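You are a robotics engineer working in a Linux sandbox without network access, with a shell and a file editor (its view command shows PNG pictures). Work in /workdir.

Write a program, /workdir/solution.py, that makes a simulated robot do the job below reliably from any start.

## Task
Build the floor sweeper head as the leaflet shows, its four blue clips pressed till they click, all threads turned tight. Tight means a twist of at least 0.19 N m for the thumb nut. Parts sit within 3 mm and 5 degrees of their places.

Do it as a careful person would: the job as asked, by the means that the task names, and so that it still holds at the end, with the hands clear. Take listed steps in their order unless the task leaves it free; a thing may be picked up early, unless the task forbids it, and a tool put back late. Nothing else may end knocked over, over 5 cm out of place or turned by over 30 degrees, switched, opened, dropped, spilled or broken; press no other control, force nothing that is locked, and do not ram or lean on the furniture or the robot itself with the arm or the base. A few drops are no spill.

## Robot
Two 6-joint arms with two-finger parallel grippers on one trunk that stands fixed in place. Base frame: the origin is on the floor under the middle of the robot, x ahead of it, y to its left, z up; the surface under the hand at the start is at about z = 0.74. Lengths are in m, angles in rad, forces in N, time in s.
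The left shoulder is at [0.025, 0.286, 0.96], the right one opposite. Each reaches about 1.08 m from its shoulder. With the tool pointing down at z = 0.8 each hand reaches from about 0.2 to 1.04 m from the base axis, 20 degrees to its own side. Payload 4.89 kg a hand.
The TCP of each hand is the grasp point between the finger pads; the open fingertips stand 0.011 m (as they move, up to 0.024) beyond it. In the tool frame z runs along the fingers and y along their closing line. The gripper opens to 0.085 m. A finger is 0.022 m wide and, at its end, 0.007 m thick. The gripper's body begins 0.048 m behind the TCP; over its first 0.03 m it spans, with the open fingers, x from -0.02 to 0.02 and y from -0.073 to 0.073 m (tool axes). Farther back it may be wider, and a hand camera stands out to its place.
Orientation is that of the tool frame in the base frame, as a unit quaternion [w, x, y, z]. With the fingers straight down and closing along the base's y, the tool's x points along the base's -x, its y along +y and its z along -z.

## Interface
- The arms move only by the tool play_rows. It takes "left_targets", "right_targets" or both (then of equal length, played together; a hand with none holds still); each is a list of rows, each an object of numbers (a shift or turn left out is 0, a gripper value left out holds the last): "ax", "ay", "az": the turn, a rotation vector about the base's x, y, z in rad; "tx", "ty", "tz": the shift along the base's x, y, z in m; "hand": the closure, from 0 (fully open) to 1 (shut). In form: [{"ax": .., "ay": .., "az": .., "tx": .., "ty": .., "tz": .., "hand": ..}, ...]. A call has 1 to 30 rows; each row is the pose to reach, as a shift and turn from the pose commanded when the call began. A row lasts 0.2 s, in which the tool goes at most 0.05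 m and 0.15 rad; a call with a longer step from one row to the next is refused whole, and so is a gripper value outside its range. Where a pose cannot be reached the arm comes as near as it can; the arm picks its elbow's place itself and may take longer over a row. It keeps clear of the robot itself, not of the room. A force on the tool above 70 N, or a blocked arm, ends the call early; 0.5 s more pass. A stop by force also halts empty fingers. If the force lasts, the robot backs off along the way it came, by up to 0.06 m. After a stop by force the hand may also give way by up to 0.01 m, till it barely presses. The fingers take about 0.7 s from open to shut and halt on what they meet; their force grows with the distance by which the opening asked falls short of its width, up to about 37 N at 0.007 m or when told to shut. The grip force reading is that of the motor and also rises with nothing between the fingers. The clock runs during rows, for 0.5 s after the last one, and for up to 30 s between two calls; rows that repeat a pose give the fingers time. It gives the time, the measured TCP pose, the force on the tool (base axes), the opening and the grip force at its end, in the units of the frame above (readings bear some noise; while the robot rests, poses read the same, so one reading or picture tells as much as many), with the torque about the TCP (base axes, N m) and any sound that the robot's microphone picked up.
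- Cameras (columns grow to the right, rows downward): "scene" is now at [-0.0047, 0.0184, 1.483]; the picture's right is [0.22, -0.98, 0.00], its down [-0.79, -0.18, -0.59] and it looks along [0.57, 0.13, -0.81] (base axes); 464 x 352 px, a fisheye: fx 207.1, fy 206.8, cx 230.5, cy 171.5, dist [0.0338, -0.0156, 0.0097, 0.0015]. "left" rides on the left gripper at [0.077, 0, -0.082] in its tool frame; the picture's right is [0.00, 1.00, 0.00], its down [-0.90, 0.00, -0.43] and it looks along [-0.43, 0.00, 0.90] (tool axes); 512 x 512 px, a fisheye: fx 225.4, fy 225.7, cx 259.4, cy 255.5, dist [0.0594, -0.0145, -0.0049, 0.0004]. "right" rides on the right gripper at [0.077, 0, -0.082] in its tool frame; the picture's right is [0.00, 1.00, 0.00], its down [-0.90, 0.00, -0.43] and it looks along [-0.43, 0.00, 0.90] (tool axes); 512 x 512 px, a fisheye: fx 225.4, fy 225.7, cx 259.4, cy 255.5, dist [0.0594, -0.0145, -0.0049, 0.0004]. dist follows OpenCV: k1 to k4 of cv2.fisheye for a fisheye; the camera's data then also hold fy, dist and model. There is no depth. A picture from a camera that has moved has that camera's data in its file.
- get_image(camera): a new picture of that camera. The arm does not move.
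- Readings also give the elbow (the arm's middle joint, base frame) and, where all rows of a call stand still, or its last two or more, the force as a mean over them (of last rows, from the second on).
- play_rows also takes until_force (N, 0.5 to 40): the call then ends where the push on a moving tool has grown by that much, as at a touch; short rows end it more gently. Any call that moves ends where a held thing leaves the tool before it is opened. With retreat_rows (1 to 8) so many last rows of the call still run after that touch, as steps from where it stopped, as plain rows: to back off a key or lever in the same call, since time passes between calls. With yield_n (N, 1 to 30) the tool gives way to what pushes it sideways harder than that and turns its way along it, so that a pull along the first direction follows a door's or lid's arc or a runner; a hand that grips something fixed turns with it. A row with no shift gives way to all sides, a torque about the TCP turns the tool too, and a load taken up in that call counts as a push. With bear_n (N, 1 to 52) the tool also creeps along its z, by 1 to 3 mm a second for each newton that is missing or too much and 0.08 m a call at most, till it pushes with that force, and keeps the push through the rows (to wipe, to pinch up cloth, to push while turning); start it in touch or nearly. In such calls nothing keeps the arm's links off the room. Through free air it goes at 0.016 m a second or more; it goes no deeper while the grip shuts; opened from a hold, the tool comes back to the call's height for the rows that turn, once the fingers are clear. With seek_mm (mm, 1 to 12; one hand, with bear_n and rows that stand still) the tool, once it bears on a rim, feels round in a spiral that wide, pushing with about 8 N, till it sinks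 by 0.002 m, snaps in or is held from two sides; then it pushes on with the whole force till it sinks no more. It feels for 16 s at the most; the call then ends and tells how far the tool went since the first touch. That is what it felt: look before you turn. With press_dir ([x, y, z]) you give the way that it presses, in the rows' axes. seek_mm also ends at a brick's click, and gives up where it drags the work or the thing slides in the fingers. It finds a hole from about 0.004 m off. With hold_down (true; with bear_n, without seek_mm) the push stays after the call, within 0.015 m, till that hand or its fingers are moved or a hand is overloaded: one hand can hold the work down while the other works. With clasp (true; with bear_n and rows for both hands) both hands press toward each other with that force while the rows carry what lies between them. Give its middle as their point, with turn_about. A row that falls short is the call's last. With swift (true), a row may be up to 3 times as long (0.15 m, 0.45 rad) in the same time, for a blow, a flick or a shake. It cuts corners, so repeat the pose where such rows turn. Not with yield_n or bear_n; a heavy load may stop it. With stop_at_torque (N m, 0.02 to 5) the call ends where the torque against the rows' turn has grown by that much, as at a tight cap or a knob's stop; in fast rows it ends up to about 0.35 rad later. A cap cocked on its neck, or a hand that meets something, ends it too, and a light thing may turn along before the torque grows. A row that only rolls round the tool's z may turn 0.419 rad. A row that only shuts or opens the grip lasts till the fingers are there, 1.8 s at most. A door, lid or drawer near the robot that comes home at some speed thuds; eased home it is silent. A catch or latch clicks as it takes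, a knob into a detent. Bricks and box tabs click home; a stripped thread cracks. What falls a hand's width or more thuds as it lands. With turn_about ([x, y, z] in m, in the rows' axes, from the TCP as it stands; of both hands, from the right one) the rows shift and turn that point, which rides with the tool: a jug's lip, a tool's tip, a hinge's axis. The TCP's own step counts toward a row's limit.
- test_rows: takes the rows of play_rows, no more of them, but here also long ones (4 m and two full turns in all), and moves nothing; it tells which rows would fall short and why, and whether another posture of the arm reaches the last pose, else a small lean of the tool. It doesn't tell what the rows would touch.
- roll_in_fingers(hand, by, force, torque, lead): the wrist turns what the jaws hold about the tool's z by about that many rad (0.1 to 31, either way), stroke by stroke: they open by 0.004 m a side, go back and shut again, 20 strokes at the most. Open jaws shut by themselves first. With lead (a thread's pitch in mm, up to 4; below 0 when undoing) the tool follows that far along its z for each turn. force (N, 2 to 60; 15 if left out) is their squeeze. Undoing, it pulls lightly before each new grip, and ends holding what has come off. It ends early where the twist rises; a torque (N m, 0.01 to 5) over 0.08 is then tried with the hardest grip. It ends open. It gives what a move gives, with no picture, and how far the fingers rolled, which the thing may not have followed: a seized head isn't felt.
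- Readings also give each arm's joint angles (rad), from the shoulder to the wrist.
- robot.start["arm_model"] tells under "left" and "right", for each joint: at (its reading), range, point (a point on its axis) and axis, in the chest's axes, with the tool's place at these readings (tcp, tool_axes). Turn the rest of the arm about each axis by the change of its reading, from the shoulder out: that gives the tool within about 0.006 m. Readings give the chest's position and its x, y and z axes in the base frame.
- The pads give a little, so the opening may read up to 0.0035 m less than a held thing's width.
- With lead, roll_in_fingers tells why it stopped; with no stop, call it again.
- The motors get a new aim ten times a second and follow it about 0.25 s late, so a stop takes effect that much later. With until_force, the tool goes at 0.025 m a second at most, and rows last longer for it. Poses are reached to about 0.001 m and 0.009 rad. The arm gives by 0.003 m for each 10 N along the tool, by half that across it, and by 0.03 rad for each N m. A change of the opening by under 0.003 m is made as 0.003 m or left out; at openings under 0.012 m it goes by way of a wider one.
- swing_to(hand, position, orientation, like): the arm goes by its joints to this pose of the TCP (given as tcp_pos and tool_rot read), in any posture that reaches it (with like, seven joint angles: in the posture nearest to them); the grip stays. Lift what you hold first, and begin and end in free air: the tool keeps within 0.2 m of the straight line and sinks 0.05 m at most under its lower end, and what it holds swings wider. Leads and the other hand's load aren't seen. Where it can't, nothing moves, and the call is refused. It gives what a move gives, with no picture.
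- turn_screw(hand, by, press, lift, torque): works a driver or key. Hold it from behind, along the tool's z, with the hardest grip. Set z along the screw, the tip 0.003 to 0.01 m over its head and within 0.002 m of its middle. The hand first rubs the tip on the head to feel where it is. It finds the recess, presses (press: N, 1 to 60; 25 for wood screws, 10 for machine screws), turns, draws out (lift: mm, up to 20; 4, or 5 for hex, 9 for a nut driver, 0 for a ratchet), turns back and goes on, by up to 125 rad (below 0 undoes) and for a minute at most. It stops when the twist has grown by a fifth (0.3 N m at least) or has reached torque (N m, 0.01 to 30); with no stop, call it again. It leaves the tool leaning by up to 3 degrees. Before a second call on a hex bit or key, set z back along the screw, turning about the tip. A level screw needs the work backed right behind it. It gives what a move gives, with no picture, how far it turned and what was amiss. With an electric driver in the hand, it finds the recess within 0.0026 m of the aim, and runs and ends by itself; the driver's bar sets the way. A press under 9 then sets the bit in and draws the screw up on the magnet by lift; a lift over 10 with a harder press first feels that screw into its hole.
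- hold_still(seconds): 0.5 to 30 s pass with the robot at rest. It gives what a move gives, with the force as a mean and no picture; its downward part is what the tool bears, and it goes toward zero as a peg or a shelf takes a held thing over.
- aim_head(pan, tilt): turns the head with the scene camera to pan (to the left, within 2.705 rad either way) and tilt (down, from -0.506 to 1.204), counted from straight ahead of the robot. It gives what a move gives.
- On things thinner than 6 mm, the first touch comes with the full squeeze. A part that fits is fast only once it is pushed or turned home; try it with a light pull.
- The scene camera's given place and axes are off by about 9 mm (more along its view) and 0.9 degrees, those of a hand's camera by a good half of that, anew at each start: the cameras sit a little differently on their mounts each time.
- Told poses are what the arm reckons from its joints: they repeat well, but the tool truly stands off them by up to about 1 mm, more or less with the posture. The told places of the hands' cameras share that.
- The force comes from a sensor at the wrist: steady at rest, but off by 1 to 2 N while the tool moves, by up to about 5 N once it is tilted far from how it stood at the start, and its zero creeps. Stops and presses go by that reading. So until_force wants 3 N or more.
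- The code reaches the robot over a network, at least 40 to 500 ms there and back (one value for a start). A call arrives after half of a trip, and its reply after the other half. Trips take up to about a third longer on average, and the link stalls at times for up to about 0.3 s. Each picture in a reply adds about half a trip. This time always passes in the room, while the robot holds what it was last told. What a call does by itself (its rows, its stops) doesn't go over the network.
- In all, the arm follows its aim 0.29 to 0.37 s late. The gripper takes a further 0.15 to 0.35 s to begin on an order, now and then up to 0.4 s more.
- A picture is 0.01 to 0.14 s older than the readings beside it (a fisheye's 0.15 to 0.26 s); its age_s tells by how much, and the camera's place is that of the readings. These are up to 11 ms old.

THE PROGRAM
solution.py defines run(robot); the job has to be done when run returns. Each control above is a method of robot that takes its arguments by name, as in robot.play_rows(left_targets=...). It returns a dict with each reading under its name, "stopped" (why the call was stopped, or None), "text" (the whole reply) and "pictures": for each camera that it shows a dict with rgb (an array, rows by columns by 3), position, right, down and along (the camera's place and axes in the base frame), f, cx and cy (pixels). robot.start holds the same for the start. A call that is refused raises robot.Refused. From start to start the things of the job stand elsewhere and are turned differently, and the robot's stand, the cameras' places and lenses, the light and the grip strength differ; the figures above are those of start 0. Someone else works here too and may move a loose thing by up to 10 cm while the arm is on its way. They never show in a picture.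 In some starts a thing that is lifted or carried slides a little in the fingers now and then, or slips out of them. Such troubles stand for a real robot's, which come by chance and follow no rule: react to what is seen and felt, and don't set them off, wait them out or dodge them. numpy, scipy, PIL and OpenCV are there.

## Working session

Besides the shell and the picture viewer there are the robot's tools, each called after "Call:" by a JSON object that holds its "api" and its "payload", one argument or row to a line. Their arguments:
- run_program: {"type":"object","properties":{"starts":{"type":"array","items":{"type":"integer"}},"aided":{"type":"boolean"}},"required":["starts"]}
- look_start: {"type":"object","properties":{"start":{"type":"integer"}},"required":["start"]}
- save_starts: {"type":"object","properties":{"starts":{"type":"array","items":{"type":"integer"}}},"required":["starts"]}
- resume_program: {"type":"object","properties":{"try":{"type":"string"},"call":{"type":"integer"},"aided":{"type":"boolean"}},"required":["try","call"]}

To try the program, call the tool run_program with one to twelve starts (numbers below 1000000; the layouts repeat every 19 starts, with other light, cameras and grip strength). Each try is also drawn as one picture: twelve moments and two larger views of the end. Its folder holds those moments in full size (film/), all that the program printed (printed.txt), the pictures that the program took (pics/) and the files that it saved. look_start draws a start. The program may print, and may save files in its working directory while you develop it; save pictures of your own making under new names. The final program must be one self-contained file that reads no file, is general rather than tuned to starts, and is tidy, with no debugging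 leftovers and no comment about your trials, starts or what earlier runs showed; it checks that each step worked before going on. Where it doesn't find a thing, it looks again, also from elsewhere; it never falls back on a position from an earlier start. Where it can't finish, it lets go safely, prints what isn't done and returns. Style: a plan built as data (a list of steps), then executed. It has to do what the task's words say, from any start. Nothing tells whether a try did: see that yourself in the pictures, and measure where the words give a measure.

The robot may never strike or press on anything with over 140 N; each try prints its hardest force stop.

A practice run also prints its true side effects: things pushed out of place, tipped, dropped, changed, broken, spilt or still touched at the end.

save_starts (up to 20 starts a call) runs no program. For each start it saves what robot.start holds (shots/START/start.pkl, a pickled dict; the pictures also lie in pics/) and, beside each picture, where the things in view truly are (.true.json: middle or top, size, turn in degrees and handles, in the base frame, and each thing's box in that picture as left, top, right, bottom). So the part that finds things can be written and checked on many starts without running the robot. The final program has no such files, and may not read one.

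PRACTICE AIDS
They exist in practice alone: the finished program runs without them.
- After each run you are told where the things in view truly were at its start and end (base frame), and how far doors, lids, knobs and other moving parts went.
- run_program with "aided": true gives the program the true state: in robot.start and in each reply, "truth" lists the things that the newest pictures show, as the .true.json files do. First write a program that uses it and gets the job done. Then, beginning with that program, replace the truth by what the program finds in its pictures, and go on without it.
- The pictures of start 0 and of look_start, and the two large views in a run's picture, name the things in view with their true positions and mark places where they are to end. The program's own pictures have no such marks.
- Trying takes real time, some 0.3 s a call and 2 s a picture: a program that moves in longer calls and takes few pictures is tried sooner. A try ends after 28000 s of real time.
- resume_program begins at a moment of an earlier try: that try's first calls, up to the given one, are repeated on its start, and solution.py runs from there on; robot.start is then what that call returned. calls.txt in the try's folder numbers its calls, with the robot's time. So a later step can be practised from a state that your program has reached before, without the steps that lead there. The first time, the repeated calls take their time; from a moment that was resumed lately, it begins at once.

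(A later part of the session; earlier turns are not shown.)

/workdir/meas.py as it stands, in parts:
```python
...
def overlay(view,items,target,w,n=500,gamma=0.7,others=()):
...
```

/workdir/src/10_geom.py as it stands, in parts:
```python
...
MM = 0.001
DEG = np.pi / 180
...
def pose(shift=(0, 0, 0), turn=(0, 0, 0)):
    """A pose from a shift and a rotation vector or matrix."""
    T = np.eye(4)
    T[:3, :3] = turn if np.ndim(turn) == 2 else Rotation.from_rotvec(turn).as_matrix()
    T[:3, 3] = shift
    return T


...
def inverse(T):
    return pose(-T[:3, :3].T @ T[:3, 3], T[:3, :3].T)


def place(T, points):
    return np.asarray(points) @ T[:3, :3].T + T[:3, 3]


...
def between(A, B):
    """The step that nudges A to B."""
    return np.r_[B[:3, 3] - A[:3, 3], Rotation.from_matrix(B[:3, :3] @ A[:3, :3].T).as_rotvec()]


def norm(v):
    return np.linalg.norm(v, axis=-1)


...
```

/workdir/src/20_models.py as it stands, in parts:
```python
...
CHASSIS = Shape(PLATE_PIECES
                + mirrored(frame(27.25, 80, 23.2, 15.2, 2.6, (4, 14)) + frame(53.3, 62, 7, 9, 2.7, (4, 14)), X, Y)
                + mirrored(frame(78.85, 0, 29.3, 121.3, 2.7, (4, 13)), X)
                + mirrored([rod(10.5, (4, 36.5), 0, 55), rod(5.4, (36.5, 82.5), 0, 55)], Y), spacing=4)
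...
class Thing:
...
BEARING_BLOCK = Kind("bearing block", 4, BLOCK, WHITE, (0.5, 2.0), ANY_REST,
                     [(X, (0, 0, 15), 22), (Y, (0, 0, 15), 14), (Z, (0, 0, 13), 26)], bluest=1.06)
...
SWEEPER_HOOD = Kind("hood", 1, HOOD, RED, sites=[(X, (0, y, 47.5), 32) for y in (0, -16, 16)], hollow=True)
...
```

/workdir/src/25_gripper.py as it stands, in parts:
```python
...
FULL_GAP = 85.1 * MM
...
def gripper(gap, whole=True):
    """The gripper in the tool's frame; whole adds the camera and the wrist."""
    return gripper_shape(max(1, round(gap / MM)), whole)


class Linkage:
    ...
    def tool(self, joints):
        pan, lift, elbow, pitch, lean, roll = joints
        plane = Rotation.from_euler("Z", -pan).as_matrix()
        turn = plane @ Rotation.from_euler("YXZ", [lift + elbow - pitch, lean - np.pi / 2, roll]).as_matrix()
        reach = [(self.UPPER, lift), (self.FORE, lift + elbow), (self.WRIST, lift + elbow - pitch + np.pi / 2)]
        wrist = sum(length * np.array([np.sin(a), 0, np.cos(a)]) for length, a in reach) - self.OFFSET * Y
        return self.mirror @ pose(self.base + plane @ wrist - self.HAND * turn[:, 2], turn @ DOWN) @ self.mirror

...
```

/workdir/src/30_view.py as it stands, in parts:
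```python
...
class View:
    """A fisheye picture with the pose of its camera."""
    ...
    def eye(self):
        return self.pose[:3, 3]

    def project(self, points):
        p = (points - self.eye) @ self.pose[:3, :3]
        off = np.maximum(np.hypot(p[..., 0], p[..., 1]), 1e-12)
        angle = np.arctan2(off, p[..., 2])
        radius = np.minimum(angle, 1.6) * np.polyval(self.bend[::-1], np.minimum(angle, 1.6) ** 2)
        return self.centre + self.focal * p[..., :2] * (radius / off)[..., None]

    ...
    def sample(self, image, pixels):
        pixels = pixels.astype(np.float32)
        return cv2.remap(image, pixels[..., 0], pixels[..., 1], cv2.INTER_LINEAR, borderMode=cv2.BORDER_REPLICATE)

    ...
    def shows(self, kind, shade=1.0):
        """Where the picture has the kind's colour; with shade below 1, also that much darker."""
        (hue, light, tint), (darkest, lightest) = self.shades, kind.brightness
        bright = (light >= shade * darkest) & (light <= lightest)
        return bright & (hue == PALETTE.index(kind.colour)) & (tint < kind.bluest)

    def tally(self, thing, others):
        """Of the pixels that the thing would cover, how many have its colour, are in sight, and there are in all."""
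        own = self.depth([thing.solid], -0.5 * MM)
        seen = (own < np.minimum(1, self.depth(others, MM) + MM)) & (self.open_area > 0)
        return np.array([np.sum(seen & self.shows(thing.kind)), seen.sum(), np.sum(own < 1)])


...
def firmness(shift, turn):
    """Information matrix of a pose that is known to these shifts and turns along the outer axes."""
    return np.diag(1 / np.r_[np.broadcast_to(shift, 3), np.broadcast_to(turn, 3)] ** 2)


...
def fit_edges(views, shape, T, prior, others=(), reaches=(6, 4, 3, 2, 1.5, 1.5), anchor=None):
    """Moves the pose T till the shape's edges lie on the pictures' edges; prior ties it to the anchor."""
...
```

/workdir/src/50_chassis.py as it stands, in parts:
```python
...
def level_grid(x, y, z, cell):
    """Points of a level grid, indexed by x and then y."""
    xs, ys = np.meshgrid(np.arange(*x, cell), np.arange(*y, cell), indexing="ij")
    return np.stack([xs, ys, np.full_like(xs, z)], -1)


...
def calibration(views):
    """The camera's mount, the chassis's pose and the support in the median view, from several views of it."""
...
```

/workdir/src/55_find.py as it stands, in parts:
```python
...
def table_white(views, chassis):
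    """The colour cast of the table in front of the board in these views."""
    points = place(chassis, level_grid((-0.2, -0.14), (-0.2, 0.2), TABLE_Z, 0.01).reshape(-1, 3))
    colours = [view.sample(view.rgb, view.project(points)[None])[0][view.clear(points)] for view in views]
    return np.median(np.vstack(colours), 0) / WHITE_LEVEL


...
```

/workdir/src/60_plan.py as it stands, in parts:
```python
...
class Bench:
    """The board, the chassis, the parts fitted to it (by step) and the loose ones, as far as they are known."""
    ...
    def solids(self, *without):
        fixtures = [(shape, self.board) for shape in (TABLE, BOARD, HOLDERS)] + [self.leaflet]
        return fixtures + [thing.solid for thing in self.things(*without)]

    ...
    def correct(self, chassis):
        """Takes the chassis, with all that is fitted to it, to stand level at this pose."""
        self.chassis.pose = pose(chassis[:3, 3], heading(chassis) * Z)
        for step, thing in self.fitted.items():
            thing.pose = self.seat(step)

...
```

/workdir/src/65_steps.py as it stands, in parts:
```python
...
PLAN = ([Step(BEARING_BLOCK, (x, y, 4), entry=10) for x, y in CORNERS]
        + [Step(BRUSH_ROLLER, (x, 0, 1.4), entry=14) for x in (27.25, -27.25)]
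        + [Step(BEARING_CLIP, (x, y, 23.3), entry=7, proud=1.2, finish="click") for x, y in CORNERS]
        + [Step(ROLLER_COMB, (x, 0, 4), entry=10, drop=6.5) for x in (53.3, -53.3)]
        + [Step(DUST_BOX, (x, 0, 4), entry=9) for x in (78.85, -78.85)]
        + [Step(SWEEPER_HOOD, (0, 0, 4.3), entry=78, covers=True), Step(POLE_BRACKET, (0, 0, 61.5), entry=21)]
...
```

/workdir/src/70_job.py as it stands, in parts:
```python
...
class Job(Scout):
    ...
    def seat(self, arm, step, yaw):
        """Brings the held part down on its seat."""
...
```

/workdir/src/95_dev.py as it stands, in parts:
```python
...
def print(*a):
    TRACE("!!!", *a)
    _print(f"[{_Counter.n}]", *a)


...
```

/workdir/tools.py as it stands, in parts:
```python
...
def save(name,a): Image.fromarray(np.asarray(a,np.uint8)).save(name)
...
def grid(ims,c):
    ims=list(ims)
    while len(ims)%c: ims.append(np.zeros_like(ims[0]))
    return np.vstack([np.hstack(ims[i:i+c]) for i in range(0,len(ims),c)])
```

Call:
{"api": "run_program", "payload": {
  "starts": [100,101,102,103,104,105,106,107]
}}

```text
start 100: the program ran to its end; ended at 1416 s after 484 calls; force stops 0; side effects: none; picture: runs/019_start100/film.png
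truly, at the start (base frame, m): bearing block middle [0.636, 0.509, 0.763], turned 103.0 degrees; bearing block middle [0.797, 0.341, 0.763], turned 33.0 degrees; bearing block middle [0.594, 0.579, 0.763], turned -42.0 degrees; bearing block middle [0.611, 0.393, 0.763], turned 54.0 degrees; brush roller middle [0.556, -0.041, 0.77], turned -90.0 degrees; roller comb middle [0.691, -0.041, 0.765], turned -90.0 degrees; dust box middle [0.644, 0.336, 0.764], turned 0.0 degrees; brush roller middle [0.626, -0.041, 0.77], turned -90.0 degrees; roller comb middle [0.736, -0.041, 0.765], turned -90.0 degrees; dust box middle [0.796, 0.079, 0.764], turned -90.0 degrees; sweeper hood middle [0.788, 0.541, 0.779], turned -10.0 degrees; pole bracket middle [0.736, 0.369, 0.774], turned 0.0 degrees; bearing clip middle [0.592, -0.265, 0.748], turned 154.0 degrees; bearing clip middle [0.808, -0.005, 0.758], turned -140.0 degrees; bearing clip middle [0.798, -0.196, 0.758], turned -91.0 degrees; bearing clip middle [0.722, -0.13, 0.758], turned 83.0 degrees
truly, at the end (base frame, m): sweeper hood middle [0.632, 0.195, 0.783], turned -90.0 degrees; pole bracket middle [0.632, 0.195, 0.835], turned -90.0 degrees; thumb nut middle [0.631, 0.25, 0.827], turned -91.0 degrees; thumb nut middle [0.631, 0.14, 0.827], turned -100.0 degrees; motor boot middle [0.495, -0.54, 0.76], turned -90.0 degrees; motor middle [0.505, -0.625, 0.782], turned -90.0 degrees; tank seal middle [0.575, -0.52, 0.746], turned -90.0 degrees; tank seal middle [0.575, -0.6, 0.746], turned -90.0 degrees; impeller middle [0.505, -0.705, 0.748], turned -90.0 degrees; clean tank middle [0.69, -0.515, 0.799], turned -90.0 degrees; strainer middle [0.64, -0.6, 0.753], turned -90.0 degrees; filler cap middle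 [0.715, -0.6, 0.754], turned -90.0 degrees; sweeper frame middle [0.631, 0.195, 0.791], turned -90.0 degrees
pole bracket at x 0, y 0 mm on the chassis: the left hand fell short of its aim (stopped in row 5 (left hand): the held thing left the tool; the commanded pose is now the measured one).
The sweeper head is built.

start 101: the program ran to its end; ended at 1537 s after 516 calls; force stops 0; side effects: none; picture: runs/019_start101/film.png
truly, at the start (base frame, m): bearing block middle [0.607, 0.148, 0.763], turned 139.0 degrees; bearing block middle [0.547, 0.163, 0.763], turned -2.0 degrees; bearing block middle [0.556, 0.427, 0.763], turned 3.0 degrees; bearing block middle [0.599, 0.362, 0.763], turned 109.0 degrees; brush roller middle [0.556, -0.241, 0.77], turned -90.0 degrees; roller comb middle [0.816, -0.366, 0.763], turned -137.0 degrees; dust box middle [0.768, 0.06, 0.764], turned 77.0 degrees; brush roller middle [0.626, -0.241, 0.77], turned -90.0 degrees; roller comb middle [0.736, -0.241, 0.765], turned -90.0 degrees; dust box middle [0.796, -0.121, 0.764], turned -90.0 degrees; sweeper hood middle [0.769, 0.381, 0.778], turned 140.0 degrees; pole bracket middle [0.736, 0.169, 0.774], turned 0.0 degrees; bearing clip middle [0.639, -0.392, 0.758], turned -141.0 degrees; bearing clip middle [0.865, -0.276, 0.748], turned -149.0 degrees; bearing clip middle [0.577, -0.421, 0.758], turned 102.0 degrees; bearing clip middle [0.588, -0.357, 0.758], turned -158.0 degrees
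truly, at the end (base frame, m): sweeper hood middle [0.632, -0.005, 0.783], turned 90.0 degrees; pole bracket middle [0.632, -0.005, 0.835], turned -90.0 degrees; thumb nut middle [0.631, -0.06, 0.827], turned 57.0 degrees; thumb nut middle [0.631, 0.05, 0.827], turned 152.0 degrees; motor boot middle [0.495, -0.74, 0.76], turned -90.0 degrees; tank seal middle [0.575, -0.72, 0.746], turned -90.0 degrees; clean tank middle [0.69, -0.715, 0.799], turned -90.0 degrees; motor middle [0.505, -0.825, 0.782], turned -90.0 degrees; tank seal middle [0.575, -0.8, 0.746], turned -90.0 degrees; strainer middle [0.64, -0.8, 0.753], turned -90.0 degrees
hood at x 0, y 0 mm on the chassis: the left hand fell short of its aim (stopped in row 14 (left hand): the held thing left the tool; the commanded pose is now the measured one).
hood at x 0, y 0 mm on the chassis: the fingers did not close on the hood as they should.
The sweeper head is built.

start 102: the program ran to its end; ended at 1236 s after 446 calls; force stops 0; side effects: none; picture: runs/019_start102/film.png
truly, at the start (base frame, m): bearing block middle [0.541, 0.459, 0.763], turned 93.0 degrees; bearing block middle [0.566, 0.287, 0.763], turned 18.0 degrees; bearing block middle [0.502, 0.515, 0.763], turned 11.0 degrees; bearing block middle [0.509, 0.396, 0.763], turned -170.0 degrees; brush roller middle [0.506, -0.091, 0.77], turned -90.0 degrees; roller comb middle [0.641, -0.091, 0.765], turned -90.0 degrees; dust box middle [0.746, 0.184, 0.764], turned -90.0 degrees; brush roller middle [0.576, -0.091, 0.77], turned -90.0 degrees; roller comb middle [0.711, -0.042, 0.765], turned -177.0 degrees; dust box middle [0.746, 0.029, 0.764], turned -90.0 degrees; sweeper hood middle [0.7,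 0.539, 0.779], turned -19.0 degrees; pole bracket middle [0.686, 0.319, 0.774], turned 0.0 degrees; bearing clip middle [0.531, -0.269, 0.758], turned 178.0 degrees; bearing clip middle [0.635, -0.173, 0.758], turned -121.0 degrees; bearing clip middle [0.472, -0.24, 0.758], turned 150.0 degrees; bearing clip middle [0.791, -0.2, 0.758], turned -80.0 degrees
truly, at the end (base frame, m): sweeper hood middle [0.58, 0.145, 0.783], turned -90.0 degrees; pole bracket middle [0.581, 0.145, 0.835], turned -90.0 degrees; thumb nut middle [0.58, 0.2, 0.827], turned -119.0 degrees; thumb nut middle [0.58, 0.09, 0.827], turned 79.0 degrees; motor boot middle [0.445, -0.59, 0.76], turned -90.0 degrees; tank seal middle [0.525, -0.57, 0.746], turned -90.0 degrees; motor middle [0.455, -0.675, 0.782], turned -90.0 degrees; clean tank middle [0.64, -0.565, 0.799], turned -90.0 degrees; tank seal middle [0.525, -0.65, 0.746], turned -90.0 degrees; strainer middle [0.59, -0.65, 0.753], turned -90.0 degrees; impeller middle [0.455, -0.755, 0.748], turned -90.0 degrees; filler cap middle [0.665, -0.65, 0.754], turned -90.0 degrees
The sweeper head is built.

start 103: the program ran to its end; ended at 1430 s after 486 calls; force stops 0; side effects: none; picture: runs/019_start103/film.png
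truly, at the start (base frame, m): bearing block middle [0.781, 0.35, 0.763], turned 74.0 degrees; bearing block middle [0.632, 0.304, 0.763], turned 4.0 degrees; bearing block middle [0.566, 0.329, 0.763], turned -176.0 degrees; bearing block middle [0.506, 0.253, 0.763], turned -101.0 degrees; brush roller middle [0.506, -0.141, 0.77], turned -90.0 degrees; roller comb middle [0.612, -0.148, 0.765], turned 87.0 degrees; dust box middle [0.746, 0.134, 0.764], turned -90.0 degrees; brush roller middle [0.576, -0.141, 0.77], turned -90.0 degrees; roller comb middle [0.559, -0.242, 0.765], turned 179.0 degrees; dust box middle [0.746, -0.021, 0.764], turned -90.0 degrees; sweeper hood middle [0.696, 0.508, 0.779], turned -83.0 degrees; pole bracket middle [0.498, 0.446, 0.774], turned -35.0 degrees; bearing clip middle [0.592, -0.317, 0.758], turned 67.0 degrees; bearing clip middle [0.735, -0.25, 0.758], turned 117.0 degrees; bearing clip middle [0.711, -0.155, 0.758], turned -98.0 degrees; bearing clip middle [0.649, -0.24, 0.758], turned -172.0 degrees
truly, at the end (base frame, m): sweeper hood middle [0.581, 0.095, 0.783], turned 90.0 degrees; pole bracket middle [0.58, 0.094, 0.835], turned -89.0 degrees; thumb nut middle [0.581, 0.039, 0.827], turned -93.0 degrees; thumb nut middle [0.581, 0.149, 0.827], turned 83.0 degrees; motor boot middle [0.445, -0.64, 0.76], turned -90.0 degrees; tank seal middle [0.525, -0.62, 0.746], turned -90.0 degrees; motor middle [0.455, -0.725, 0.782], turned -90.0 degrees; clean tank middle [0.64, -0.615, 0.799], turned -90.0 degrees; tank seal middle [0.525, -0.7, 0.746], turned -90.0 degrees; strainer middle [0.59, -0.7, 0.753], turned -90.0 degrees; impeller middle [0.455, -0.805, 0.748], turned -90.0 degrees
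thumb nut at x 0, y 55 mm on the chassis: the right hand fell short of its aim (stopped in row 12 (right hand): the held thing left the tool; the commanded pose is now the measured one).
The sweeper head is built.

start 104: the program ran to its end; ended at 1456 s after 473 calls; force stops 0; side effects: none; picture: runs/019_start104/film.png
truly, at the start (base frame, m): bearing block middle [0.717, 0.176, 0.763], turned 155.0 degrees; bearing block middle [0.525, 0.34, 0.763], turned -117.0 degrees; bearing block middle [0.475, 0.518, 0.763], turned 137.0 degrees; bearing block middle [0.559, 0.297, 0.763], turned 59.0 degrees; brush roller middle [0.506, -0.141, 0.77], turned -90.0 degrees; roller comb middle [0.641, -0.141, 0.765], turned -90.0 degrees; dust box middle [0.518, 0.237, 0.764], turned 178.0 degrees; brush roller middle [0.576, -0.141, 0.77], turned -90.0 degrees; roller comb middle [0.659, -0.086, 0.765], turned 83.0 degrees; dust box middle [0.719, 0.083, 0.764], turned 99.0 degrees; sweeper hood middle [0.657, 0.499, 0.779], turned -108.0 degrees; pole bracket middle [0.686, 0.269, 0.774], turned 0.0 degrees; bearing clip middle [0.678, -0.227, 0.758], turned 159.0 degrees; bearing clip middle [0.624, -0.363, 0.748], turned -150.0 degrees; bearing clip middle [0.455, -0.353, 0.748], turned -133.0 degrees; bearing clip middle [0.515, -0.335, 0.758], turned 9.0 degrees
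truly, at the end (base frame, m): sweeper hood middle [0.581, 0.095, 0.783], turned 90.0 degrees; pole bracket middle [0.581, 0.094, 0.835], turned -90.0 degrees; thumb nut middle [0.58, 0.149, 0.827], turned -113.0 degrees; thumb nut middle [0.58, 0.039, 0.827], turned -170.0 degrees; motor boot middle [0.445, -0.64, 0.76], turned -90.0 degrees; tank seal middle [0.525, -0.62, 0.746], turned -90.0 degrees; motor middle [0.455, -0.725, 0.782], turned -90.0 degrees; clean tank middle [0.64, -0.615, 0.799], turned -90.0 degrees; tank seal middle [0.525, -0.7, 0.746], turned -90.0 degrees; strainer middle [0.59, -0.7, 0.753], turned -90.0 degrees; impeller middle [0.455, -0.805, 0.748], turned -90.0 degrees
The sweeper head is built.

start 105: the program ran to its end; ended at 1280 s after 451 calls; force stops 0; side effects: none; picture: runs/019_start105/film.png
truly, at the start (base frame, m): bearing block middle [0.572, 0.275, 0.763], turned 26.0 degrees; bearing block middle [0.608, 0.315, 0.763], turned 51.0 degrees; bearing block middle [0.622, 0.257, 0.763], turned 167.0 degrees; bearing block middle [0.834, 0.357, 0.763], turned -124.0 degrees; brush roller middle [0.606, -0.141, 0.77], turned -90.0 degrees; roller comb middle [0.719, -0.096, 0.765], turned 94.0 degrees; dust box middle [0.846, 0.134, 0.764], turned -90.0 degrees; brush roller middle [0.676, -0.141, 0.77], turned -90.0 degrees; roller comb middle [0.786, -0.141, 0.765], turned -90.0 degrees; dust box middle [0.815, -0.116, 0.764], turned 90.0 degrees; sweeper hood middle [0.778, 0.529, 0.778], turned -47.0 degrees; pole bracket middle [0.786, 0.269, 0.774], turned 0.0 degrees; bearing clip middle [0.803, -0.341, 0.758], turned 125.0 degrees; bearing clip middle [0.803, -0.297, 0.758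], turned 31.0 degrees; bearing clip middle [0.912, -0.278, 0.748], turned -43.0 degrees; bearing clip middle [0.576, -0.328, 0.758], turned -72.0 degrees
truly, at the end (base frame, m): sweeper hood middle [0.679, 0.095, 0.783], turned -90.0 degrees; pole bracket middle [0.679, 0.095, 0.835], turned -90.0 degrees; thumb nut middle [0.68, 0.039, 0.827], turned -160.0 degrees; thumb nut middle [0.68, 0.149, 0.827], turned -24.0 degrees; motor boot middle [0.545, -0.64, 0.76], turned -90.0 degrees; tank seal middle [0.625, -0.62, 0.746], turned -90.0 degrees; motor middle [0.555, -0.725, 0.782], turned -90.0 degrees; clean tank middle [0.74, -0.615, 0.799], turned -90.0 degrees; impeller middle [0.555, -0.805, 0.748], turned -90.0 degrees
The sweeper head is built.

start 106: the program ran to its end; ended at 1722 s after 633 calls; force stops 0; side effects: none; picture: runs/019_start106/film.png
truly, at the start (base frame, m): bearing block middle [0.49, 0.474, 0.763], turned 71.0 degrees; bearing block middle [0.542, 0.443, 0.763], turned 80.0 degrees; bearing block middle [0.49, 0.396, 0.763], turned -93.0 degrees; bearing block middle [0.66, 0.193, 0.763], turned 152.0 degrees; brush roller middle [0.506, -0.191, 0.77], turned -90.0 degrees; roller comb middle [0.574, -0.402, 0.753], turned -43.0 degrees; dust box middle [0.478, 0.228, 0.764], turned 168.0 degrees; brush roller middle [0.576, -0.191, 0.77], turned -90.0 degrees; roller comb middle [0.617, -0.204, 0.765], turned 82.0 degrees; dust box middle [0.746, -0.071, 0.764], turned -90.0 degrees; sweeper hood middle [0.721, 0.447, 0.777], turned 89.0 degrees; pole bracket middle [0.476, 0.279, 0.774], turned 173.0 degrees; bearing clip middle [0.477, -0.301, 0.758], turned 78.0 degrees; bearing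 clip middle [0.619, -0.309, 0.758], turned -98.0 degrees; bearing clip middle [0.491, -0.362, 0.758], turned -27.0 degrees; bearing clip middle [0.783, -0.204, 0.758], turned 71.0 degrees
truly, at the end (base frame, m): sweeper hood middle [0.58, 0.044, 0.783], turned -90.0 degrees; pole bracket middle [0.58, 0.044, 0.835], turned 90.0 degrees; thumb nut middle [0.58, -0.01, 0.827], turned -45.0 degrees; thumb nut middle [0.58, 0.1, 0.827], turned 63.0 degrees; motor boot middle [0.445, -0.69, 0.76], turned -90.0 degrees; tank seal middle [0.525, -0.67, 0.746], turned -90.0 degrees; clean tank middle [0.64, -0.665, 0.799], turned -90.0 degrees; motor middle [0.455, -0.775, 0.782], turned -90.0 degrees; tank seal middle [0.525, -0.75, 0.746], turned -90.0 degrees; strainer middle [0.59, -0.75, 0.753], turned -90.0 degrees; filler cap middle [0.665, -0.75, 0.754], turned -90.0 degrees; impeller middle [0.455, -0.855, 0.748], turned -90.0 degrees
bearing block at x 27.25, y 80 mm on the chassis: the fingers did not close on the bearing block as they should.
brush roller at x -27.25, y 0 mm on the chassis: the right hand fell short of its aim (stopped in row 5 (right hand): the held thing left the tool; the commanded pose is now the measured one).
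roller comb at x 53.3, y 0 mm on the chassis: the right hand fell short of its aim (stopped in row 10 (right hand): the held thing left the tool; the commanded pose is now the measured one).
roller comb at x 53.3, y 0 mm on the chassis: the left hand was stopped in row 1 (left hand): the held thing left the tool; the commanded pose is now the measured one.
roller comb at x -53.3, y 0 mm on the chassis: the right hand fell short of its aim (stopped in row 16 (right hand): the held thing left the tool; the commanded pose is now the measured one).
roller comb at x -53.3, y 0 mm on the chassis: the roller comb met something above its seat.
thumb nut at x 0, y 55 mm on the chassis: the right hand fell short of its aim (stopped in row 11 (right hand): the held thing left the tool; the commanded pose is now the measured one).
The sweeper head is built.

start 107: the program ran to its end; ended at 1258 s after 451 calls; force stops 0; side effects: none; picture: runs/019_start107/film.png
truly, at the start (base frame, m): bearing block middle [0.571, 0.294, 0.763], turned -25.0 degrees; bearing block middle [0.589, 0.337, 0.763], turned -167.0 degrees; bearing block middle [0.525, 0.311, 0.763], turned 170.0 degrees; bearing block middle [0.545, 0.55, 0.763], turned 138.0 degrees; brush roller middle [0.556, -0.091, 0.77], turned -90.0 degrees; roller comb middle [0.865, -0.227, 0.76], turned 112.0 degrees; dust box middle [0.796, 0.184, 0.764], turned -90.0 degrees; brush roller middle [0.626, -0.091, 0.77], turned -90.0 degrees; roller comb middle [0.676, -0.266, 0.765], turned 176.0 degrees; dust box middle [0.796, 0.029, 0.764], turned -90.0 degrees; sweeper hood middle [0.725, 0.509, 0.779], turned 71.0 degrees; pole bracket middle [0.686, 0.328, 0.774], turned 162.0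 degrees; bearing clip middle [0.529, -0.293, 0.758], turned 46.0 degrees; bearing clip middle [0.776, -0.253, 0.758], turned 55.0 degrees; bearing clip middle [0.713, -0.068, 0.758], turned 113.0 degrees; bearing clip middle [0.727, -0.177, 0.758], turned 105.0 degrees
truly, at the end (base frame, m): sweeper hood middle [0.63, 0.144, 0.783], turned -90.0 degrees; pole bracket middle [0.63, 0.143, 0.835], turned 90.0 degrees; thumb nut middle [0.63, 0.199, 0.827], turned 161.0 degrees; thumb nut middle [0.63, 0.089, 0.827], turned -27.0 degrees; motor boot middle [0.495, -0.59, 0.76], turned -90.0 degrees; motor middle [0.505, -0.675, 0.782], turned -90.0 degrees; tank seal middle [0.575, -0.57, 0.746], turned -90.0 degrees; tank seal middle [0.575, -0.65, 0.746], turned -90.0 degrees; clean tank middle [0.69, -0.565, 0.799], turned -90.0 degrees; strainer middle [0.64, -0.65, 0.753], turned -90.0 degrees; impeller middle [0.505, -0.755, 0.748], turned -90.0 degrees; filler cap middle [0.715, -0.65, 0.754], turned -90.0 degrees
The sweeper head is built.
```

View /workdir/runs/019_start106/film.png

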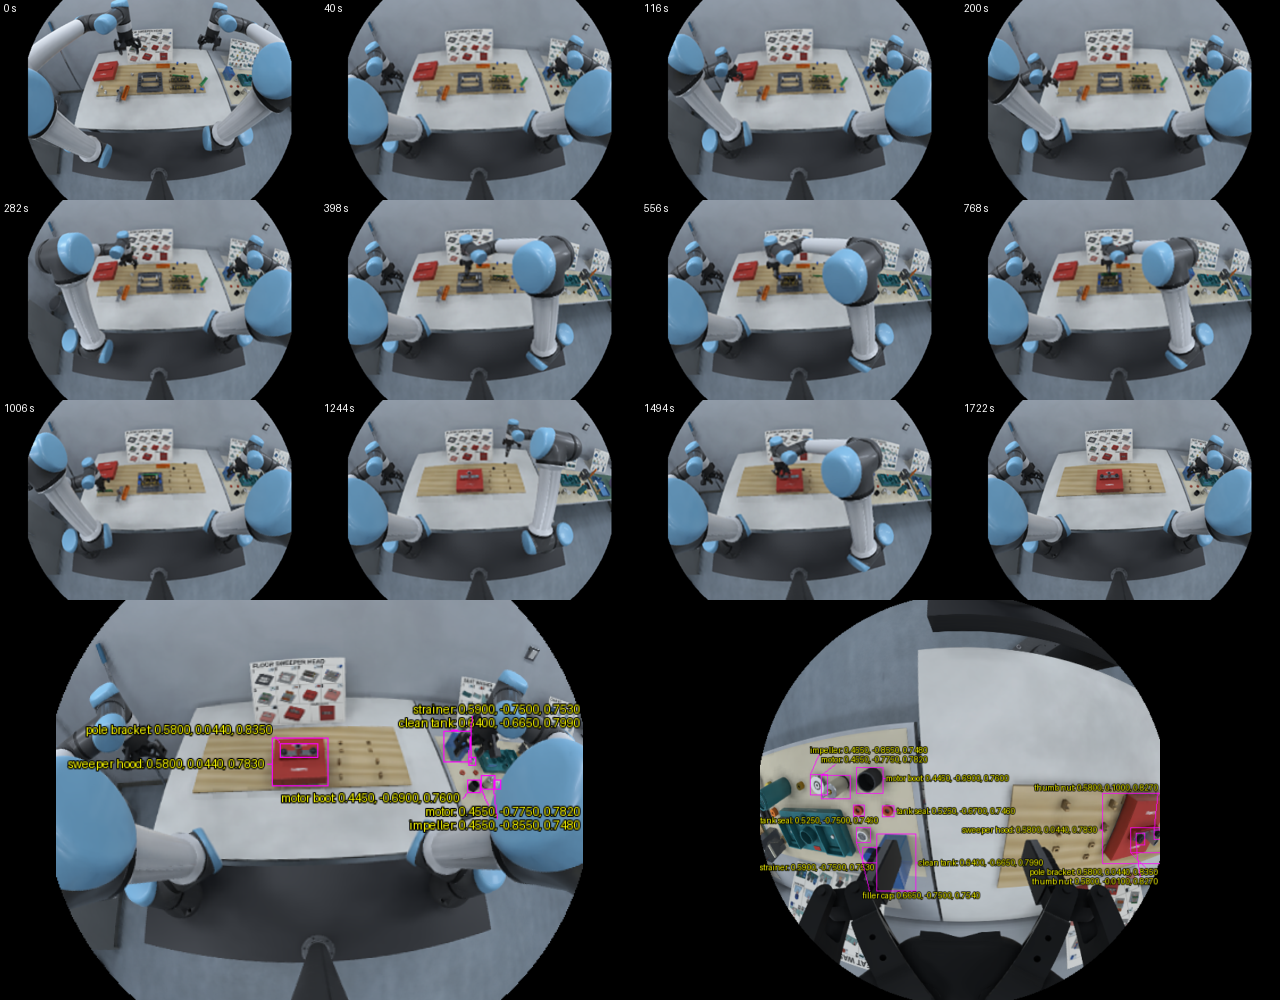

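```bash
cd /workdir; ls runs/019_start106 runs/019_start106/film | head -40; ls runs/019_start106/pics | wc -l; head -5 runs/019_start106/calls.txt | cut -c1-300; cat runs/019_start106/printed.txt | cut -c1-200
```

```text
runs/019_start106:
calls.txt
film
film.png
pics
printed.txt
solution.py

runs/019_start106/film:
00_0s.png
01_40s.png
02_116s.png
03_200s.png
04_282s.png
05_398s.png
06_556s.png
07_768s.png
08_1006s.png
09_1244s.png
10_1494s.png
11_1722s.png
392
1 2.2 s play_rows
2 3.8 s play_rows
3 4.0 s get_image
4 7.3 s play_rows
5 7.5 s get_image
bearing block at x 27.25, y 80 mm on the chassis: the fingers did not close on the bearing block as they should.
brush roller at x -27.25, y 0 mm on the chassis: the right hand fell short of its aim (stopped in row 5 (right hand): the held thing left the tool; the commanded pose is now the measured one).
roller comb at x 53.3, y 0 mm on the chassis: the right hand fell short of its aim (stopped in row 10 (right hand): the held thing left the tool; the commanded pose is now the measured one).
roller comb at x 53.3, y 0 mm on the chassis: the left hand was stopped in row 1 (left hand): the held thing left the tool; the commanded pose is now the measured one.
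roller comb at x -53.3, y 0 mm on the chassis: the right hand fell short of its aim (stopped in row 16 (right hand): the held thing left the tool; the commanded pose is now the measured one).
roller comb at x -53.3, y 0 mm on the chassis: the roller comb met something above its seat.
thumb nut at x 0, y 55 mm on the chassis: the right hand fell short of its aim (stopped in row 11 (right hand): the held thing left the tool; the commanded pose is now the measured one).
The sweeper head is built.
```

```bash
cd /workdir && ls runs/019_start106/pics | head -6; cat runs/019_start106/pics/$(ls runs/019_start106/pics | grep json | sed -n 5p) | head -c 700; echo; sed -n 1,200p runs/019_start106/calls.txt | awk '{print $4}' | sort | uniq -c; cat py; cat keep.py | head -40
```

```text
000_left.json
000_left.png
000_right.json
000_right.png
000_scene.json
000_scene.png
{"position": [0.4939, 0.1154, 0.9713], "right": [0.5707, 0.8211, 0.0033], "down": [0.7401, -0.5161, 0.4311], "along": [0.3557, -0.2436, -0.9023], "f": 225.4, "cx": 259.4, "cy": 255.5, "fy": 225.7, "dist": [0.0594, -0.0145, -0.0049, 0.0004], "model": "fisheye", "age_s": 0.218}
     70 get_image
    130 play_rows
#!/bin/bash
cd /workdir; PYTHONPATH=/workdir:$PYTHONPATH python3 "$@"
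from meas import *
import sys,time,os
def TRACE(*a): pass
def TRACE_CALL(*a): pass
def KEEP(*a,**k): pass
KINDS={k.name:k for k in LARGEST_FIRST+[BASE]}
def rundir(r): return (glob.glob(f'runs/{r}')+sorted(glob.glob(f'runs/{r}_*')))[0]
def kept(path):
    k=pk(path); v=View(k['picture'],white=k['white']); v.pose=k['pose']
    if 'tool' in k: v.blockers=[(gripper(k['gap']+2*MM,whole=False),k['tool'])]
    k['view']=v; k['solids']=[(KINDS[n].shape,T) for n,T in k['items']]
    return k
if __name__=='__main__':
    d=rundir(sys.argv[1]); ims=[]
    for c in sys.argv[3:]:
        k=kept(glob.glob(f'{d}/keep_{int(c):03d}_*.pkl')[0]); sh,T=k['solids'][0]
        ims.append(overlay(k['view'],k['solids'],place(T,sh.middle),float(sys.argv[2]),500 if len(sys.argv)<10 else 380))
    save('tmp/a.png',grid(ims,3 if len(sys.argv)<10 else 4))
```

```bash
cd /workdir && sed -n 1,16p src/55_find.py; grep -n "def " meas.py; sed -n '/^def overlay/,/^def [a-z]/p' meas.py | head -40; head -12 meas.py; ls runs/019_start106/pics | grep png | head -32 | tr '\n' ' '
```

```text
# ---------------------------------------------------------------- finding loose parts

PILE = 125 * MM  # how high over the board a dropped part may lie
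ANY_TURNS = Rotation.from_quat(np.random.default_rng(0).normal(size=(800, 4))).as_matrix()


def table_white(views, chassis):
    """The colour cast of the table in front of the board in these views."""
    points = place(chassis, level_grid((-0.2, -0.14), (-0.2, 0.2), TABLE_Z, 0.01).reshape(-1, 3))
    colours = [view.sample(view.rgb, view.project(points)[None])[0][view.clear(points)] for view in views]
    return np.median(np.vstack(colours), 0) / WHITE_LEVEL


@functools.lru_cache(maxsize=None)
6:def overlay(view,items,target,w,n=500,gamma=0.7,others=()):
21:def edge_report(views,Ts,shape,reach=1.5,sym=(1,1,0),minn=10):
40:def handeye(V,fits,T0,M0=np.eye(4),scale=False):
42:    def res(x):
51:def show(T):
54:def TRACE(*a): pass
55:def TRACE_CALL(*a): pass
56:def KEEP(*a,**k): pass
57:def KEEP_VIEWS(*a,**k): pass
def overlay(view,items,target,w,n=500,gamma=0.7,others=()):
    d=unit(np.asarray(target)-view.eye)
    u=np.cross(d,Z)
    if norm(u)<0.25: u=-view.pose[:3,0]+d*(view.pose[:3,0]@d)
    u=unit(u);v=np.cross(d,u);D=norm(np.asarray(target)-view.eye)
    a=(np.arange(n)-n/2)*w/n;A,B=np.meshgrid(a,a)
    uv=view.project(np.asarray(target)+A[...,None]*u+B[...,None]*v).astype(np.float32)
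    im=cv2.remap(view.rgb,uv[...,0],uv[...,1],cv2.INTER_CUBIC)
    im=(255*(np.clip(im,0,255)/255)**gamma).astype(np.uint8)
    for k,(sh,T) in enumerate(items):
        P=place(T,sh.points[visible_edges(view,sh,T,list(others)+[it for j,it in enumerate(items) if j!=k])])-view.eye
        q=np.stack([P@u,P@v],1)/(P@d)[:,None]*D*n/w+n/2
        for x,y in q[(P@d)>0]:
            if 0<=x<n and 0<=y<n: cv2.circle(im,(int(x*16),int(y*16)),14,[(255,0,255),(255,255,0),(0,255,255)][k%3],-1,cv2.LINE_AA,4)
    return im
def edge_report(views,Ts,shape,reach=1.5,sym=(1,1,0),minn=10):
import glob
for _f in sorted(glob.glob('/workdir/src/[1-8]*.py')): exec(compile(open(_f).read(),_f,'exec'))
from tools import pk, save, grid
np.set_printoptions(suppress=True,linewidth=200,legacy="1.25")
import pickle
def overlay(view,items,target,w,n=500,gamma=0.7,others=()):
    d=unit(np.asarray(target)-view.eye)
    u=np.cross(d,Z)
    if norm(u)<0.25: u=-view.pose[:3,0]+d*(view.pose[:3,0]@d)
    u=unit(u);v=np.cross(d,u);D=norm(np.asarray(target)-view.eye)
    a=(np.arange(n)-n/2)*w/n;A,B=np.meshgrid(a,a)
    uv=view.project(np.asarray(target)+A[...,None]*u+B[...,None]*v).astype(np.float32)
000_left.png 000_right.png 000_scene.png 003_left.png 006_left.png 008_left.png 011_left.png 013_left.png 016_left.png 019_left.png 021_left.png 023_left.png 026_left.png 028_left.png 030_left.png 034_right.png 037_right.png 039_right.png 042_right.png 044_right.png 047_right.png 049_right.png 051_right.png 054_right.png 056_right.png 058_right.png 062_left.png 065_left.png 074_left.png 077_left.png 083_left.png 086_left.png 
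```

```bash
cd /workdir && cat > audit.py <<'E'
# audit.py RUN... : measures the inner parts in the last close pictures before the hood goes on
from meas import *
import sys, json, os
from PIL import Image
CAM = pose((0.077,0,-0.082), Rotation.from_matrix(np.column_stack([[0,1,0],[-0.902,0,-0.431],[-0.431,0,0.902]])).as_matrix())
def load(path, mount=np.eye(4), white=1.0):
    p=json.load(open(path[:-4]+'.json')); p['rgb']=np.array(Image.open(path).convert('RGB'))
    v=View(p,mount,white); v.tool=v.told@inverse(CAM); v.blockers=[(gripper(FULL_GAP,whole=False),v.tool)]; v.call=int(os.path.basename(path).split('_')[0]); v.hand=path[:-4].split('_')[-1]
    return v
ims=[]
for r in sys.argv[1:]:
    d='runs/'+r
    files=sorted((f for f in glob.glob(d+'/pics/*.png') if 'scene' not in f and '/000_' not in f), key=lambda f:int(os.path.basename(f).split('_')[0]))
    cal={}
    for hand,skip in (('left',1),('right',0)):
        vs=[load(f) for f in [f for f in files if hand in f][skip:skip+5]]
        m,ch,s=calibration(vs); cal[hand]=(m,table_white(vs,ch))
    pairs=[]; hooded=None
    prev=None
    for f in files[22:]:
        hand=f[:-4].split('_')[-1]; v=load(f,*cal[hand])
        if norm(v.tool[:2,3]-ch[:2,3])<0.012:
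            pts=place(ch,level_grid((-0.09,0.09),(-0.09,0.09),0.05,0.01).reshape(-1,3))
            red=v.sample(v.shows(SWEEPER_HOOD).astype(np.float32),v.project(pts)[None]).mean()
            if red>0.3: hooded=v.call; break
            if prev is not None and v.call-prev.call<5 and prev.hand==v.hand: pairs.append((prev,v))
            prev=v
    views=list(pairs[-1])
    bench=Bench(ch)
    for st in PLAN[:14]: bench.fit(st,Thing(st.kind,bench.seat(st)))
    prior=firmness((3*MM,3*MM,0.4*MM),(0.1*DEG,0.1*DEG,1*DEG))
    for _ in range(2):
        fit=fit_edges(views,CHASSIS,bench.chassis.pose,prior,[t.solid for t in bench.fitted.values()],(5,4,3,2,1.5,1.5)); bench.correct(fit.pose)
    out=[]
    for st,t in bench.fitted.items():
        if st.kind is BEARING_BLOCK: continue
        f=fit_edges(views,st.kind.shape,t.pose,firmness(3*MM,5*DEG),bench.solids(t)[3:],(5,4,3,2,1.5,1.5))
        e=between(t.pose,f.pose); c,s,w=sum(v.tally(t,bench.solids(t)[3:]) for v in views)
        out.append(f"{st.kind.name.split()[-1]} {norm(e[:3])/MM:.1f}mm/{norm(e[3:])/DEG:.1f}d({f.support:.2f},{c/max(s,1):.1f})")
    print(r,'calls',[v.call for v in views],'hood at',hooded,'chassis',round(fit.support,2)); print('   ','  '.join(out),flush=True)
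    v=views[-1]; im=overlay(v,[],bench.chassis.middle,0.27,400); cv2.putText(im,r,(5,18),0,0.6,(255,255,0),2); ims.append(im)
save('tmp/a.png',grid(ims,4 if len(ims)>3 else len(ims)))
E
./py audit.py 019_start10{0,1,2,3,4,5,6,7}
```

```text
019_start100 calls [404, 406] hood at 418 chassis 0.4
    roller 1.5mm/1.2d(0.46,1.0)  roller 2.1mm/0.4d(0.34,1.0)  clip 1.2mm/1.5d(0.61,0.9)  clip 1.4mm/1.5d(0.61,1.0)  clip 0.7mm/1.8d(0.69,0.9)  clip 1.4mm/2.1d(0.61,1.0)  comb 0.8mm/1.0d(0.59,1.0)  comb 1.0mm/0.7d(0.61,1.0)  box 0.6mm/1.5d(0.75,1.0)  box 0.9mm/0.8d(0.73,0.8)
019_start101 calls [391, 393] hood at 422 chassis 0.38
    roller 1.1mm/0.5d(0.50,1.0)  roller 2.2mm/0.5d(0.35,1.0)  clip 0.5mm/0.9d(0.59,0.9)  clip 0.4mm/2.0d(0.64,1.0)  clip 0.6mm/1.5d(0.68,1.0)  clip 1.1mm/1.1d(0.64,1.0)  comb 0.7mm/1.2d(0.61,1.0)  comb 1.1mm/0.6d(0.61,1.0)  box 1.0mm/0.3d(0.69,1.0)  box 1.2mm/0.8d(0.73,0.8)
019_start102 calls [387, 389] hood at 399 chassis 0.32
    roller 0.7mm/1.1d(0.34,1.0)  roller 4.1mm/3.2d(0.27,1.0)  clip 0.7mm/0.9d(0.58,1.0)  clip 2.7mm/2.8d(0.59,0.9)  clip 1.2mm/1.1d(0.54,1.0)  clip 0.7mm/1.8d(0.62,0.9)  comb 1.2mm/2.9d(0.55,1.0)  comb 2.5mm/3.5d(0.63,1.0)  box 0.6mm/1.4d(0.63,1.0)  box 0.3mm/0.2d(0.69,0.9)
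019_start103 calls [407, 410] hood at 420 chassis 0.39
    roller 0.9mm/0.4d(0.43,1.0)  roller 1.2mm/1.0d(0.32,1.0)  clip 0.9mm/3.1d(0.65,1.0)  clip 1.8mm/3.4d(0.63,0.9)  clip 1.6mm/2.2d(0.60,1.0)  clip 1.0mm/2.8d(0.65,0.9)  comb 1.2mm/1.5d(0.62,1.0)  comb 3.3mm/6.3d(0.65,1.0)  box 1.0mm/1.4d(0.71,1.0)  box 0.6mm/0.6d(0.66,0.9)
019_start104 calls [416, 418] hood at 429 chassis 0.38
    roller 1.7mm/0.7d(0.45,1.0)  roller 2.3mm/1.5d(0.28,1.0)  clip 0.6mm/2.0d(0.56,0.9)  clip 1.0mm/2.1d(0.60,1.0)  clip 1.2mm/1.4d(0.64,0.9)  clip 1.8mm/2.4d(0.61,1.0)  comb 1.2mm/0.5d(0.57,1.0)  comb 4.6mm/7.5d(0.58,1.0)  box 0.6mm/0.5d(0.69,1.0)  box 1.6mm/0.8d(0.69,0.8)
019_start105 calls [389, 391] hood at 403 chassis 0.4
    roller 1.3mm/1.0d(0.50,1.0)  roller 2.2mm/1.6d(0.37,1.0)  clip 0.7mm/1.8d(0.64,0.9)  clip 0.7mm/2.1d(0.68,1.0)  clip 0.3mm/1.7d(0.69,1.0)  clip 1.4mm/2.4d(0.64,1.0)  comb 0.4mm/0.9d(0.62,1.0)  comb 6.2mm/11.8d(0.51,1.0)  box 0.5mm/0.3d(0.75,1.0)  box 1.2mm/0.6d(0.72,0.8)
019_start106 calls [562, 564] hood at 575 chassis 0.41
    roller 2.2mm/0.5d(0.47,0.9)  roller 2.6mm/1.9d(0.32,0.9)  clip 0.5mm/1.5d(0.67,0.9)  clip 1.0mm/2.9d(0.65,1.0)  clip 1.0mm/2.4d(0.67,0.9)  clip 1.4mm/2.5d(0.66,1.0)  comb 1.3mm/1.9d(0.62,1.0)  comb 6.8mm/12.3d(0.52,1.0)  box 0.4mm/0.2d(0.76,1.0)  box 1.3mm/1.2d(0.69,0.8)
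019_start107 calls [392, 394] hood at 405 chassis 0.44
    roller 1.6mm/1.3d(0.54,1.0)  roller 2.4mm/1.9d(0.39,1.0)  clip 0.8mm/1.1d(0.66,0.9)  clip 0.6mm/0.9d(0.61,1.0)  clip 0.3mm/1.3d(0.70,1.0)  clip 1.3mm/1.7d(0.64,1.0)  comb 0.9mm/0.9d(0.62,1.0)  comb 0.6mm/0.9d(0.61,1.0)  box 0.8mm/0.8d(0.75,1.0)  box 1.4mm/0.7d(0.73,0.9)
```

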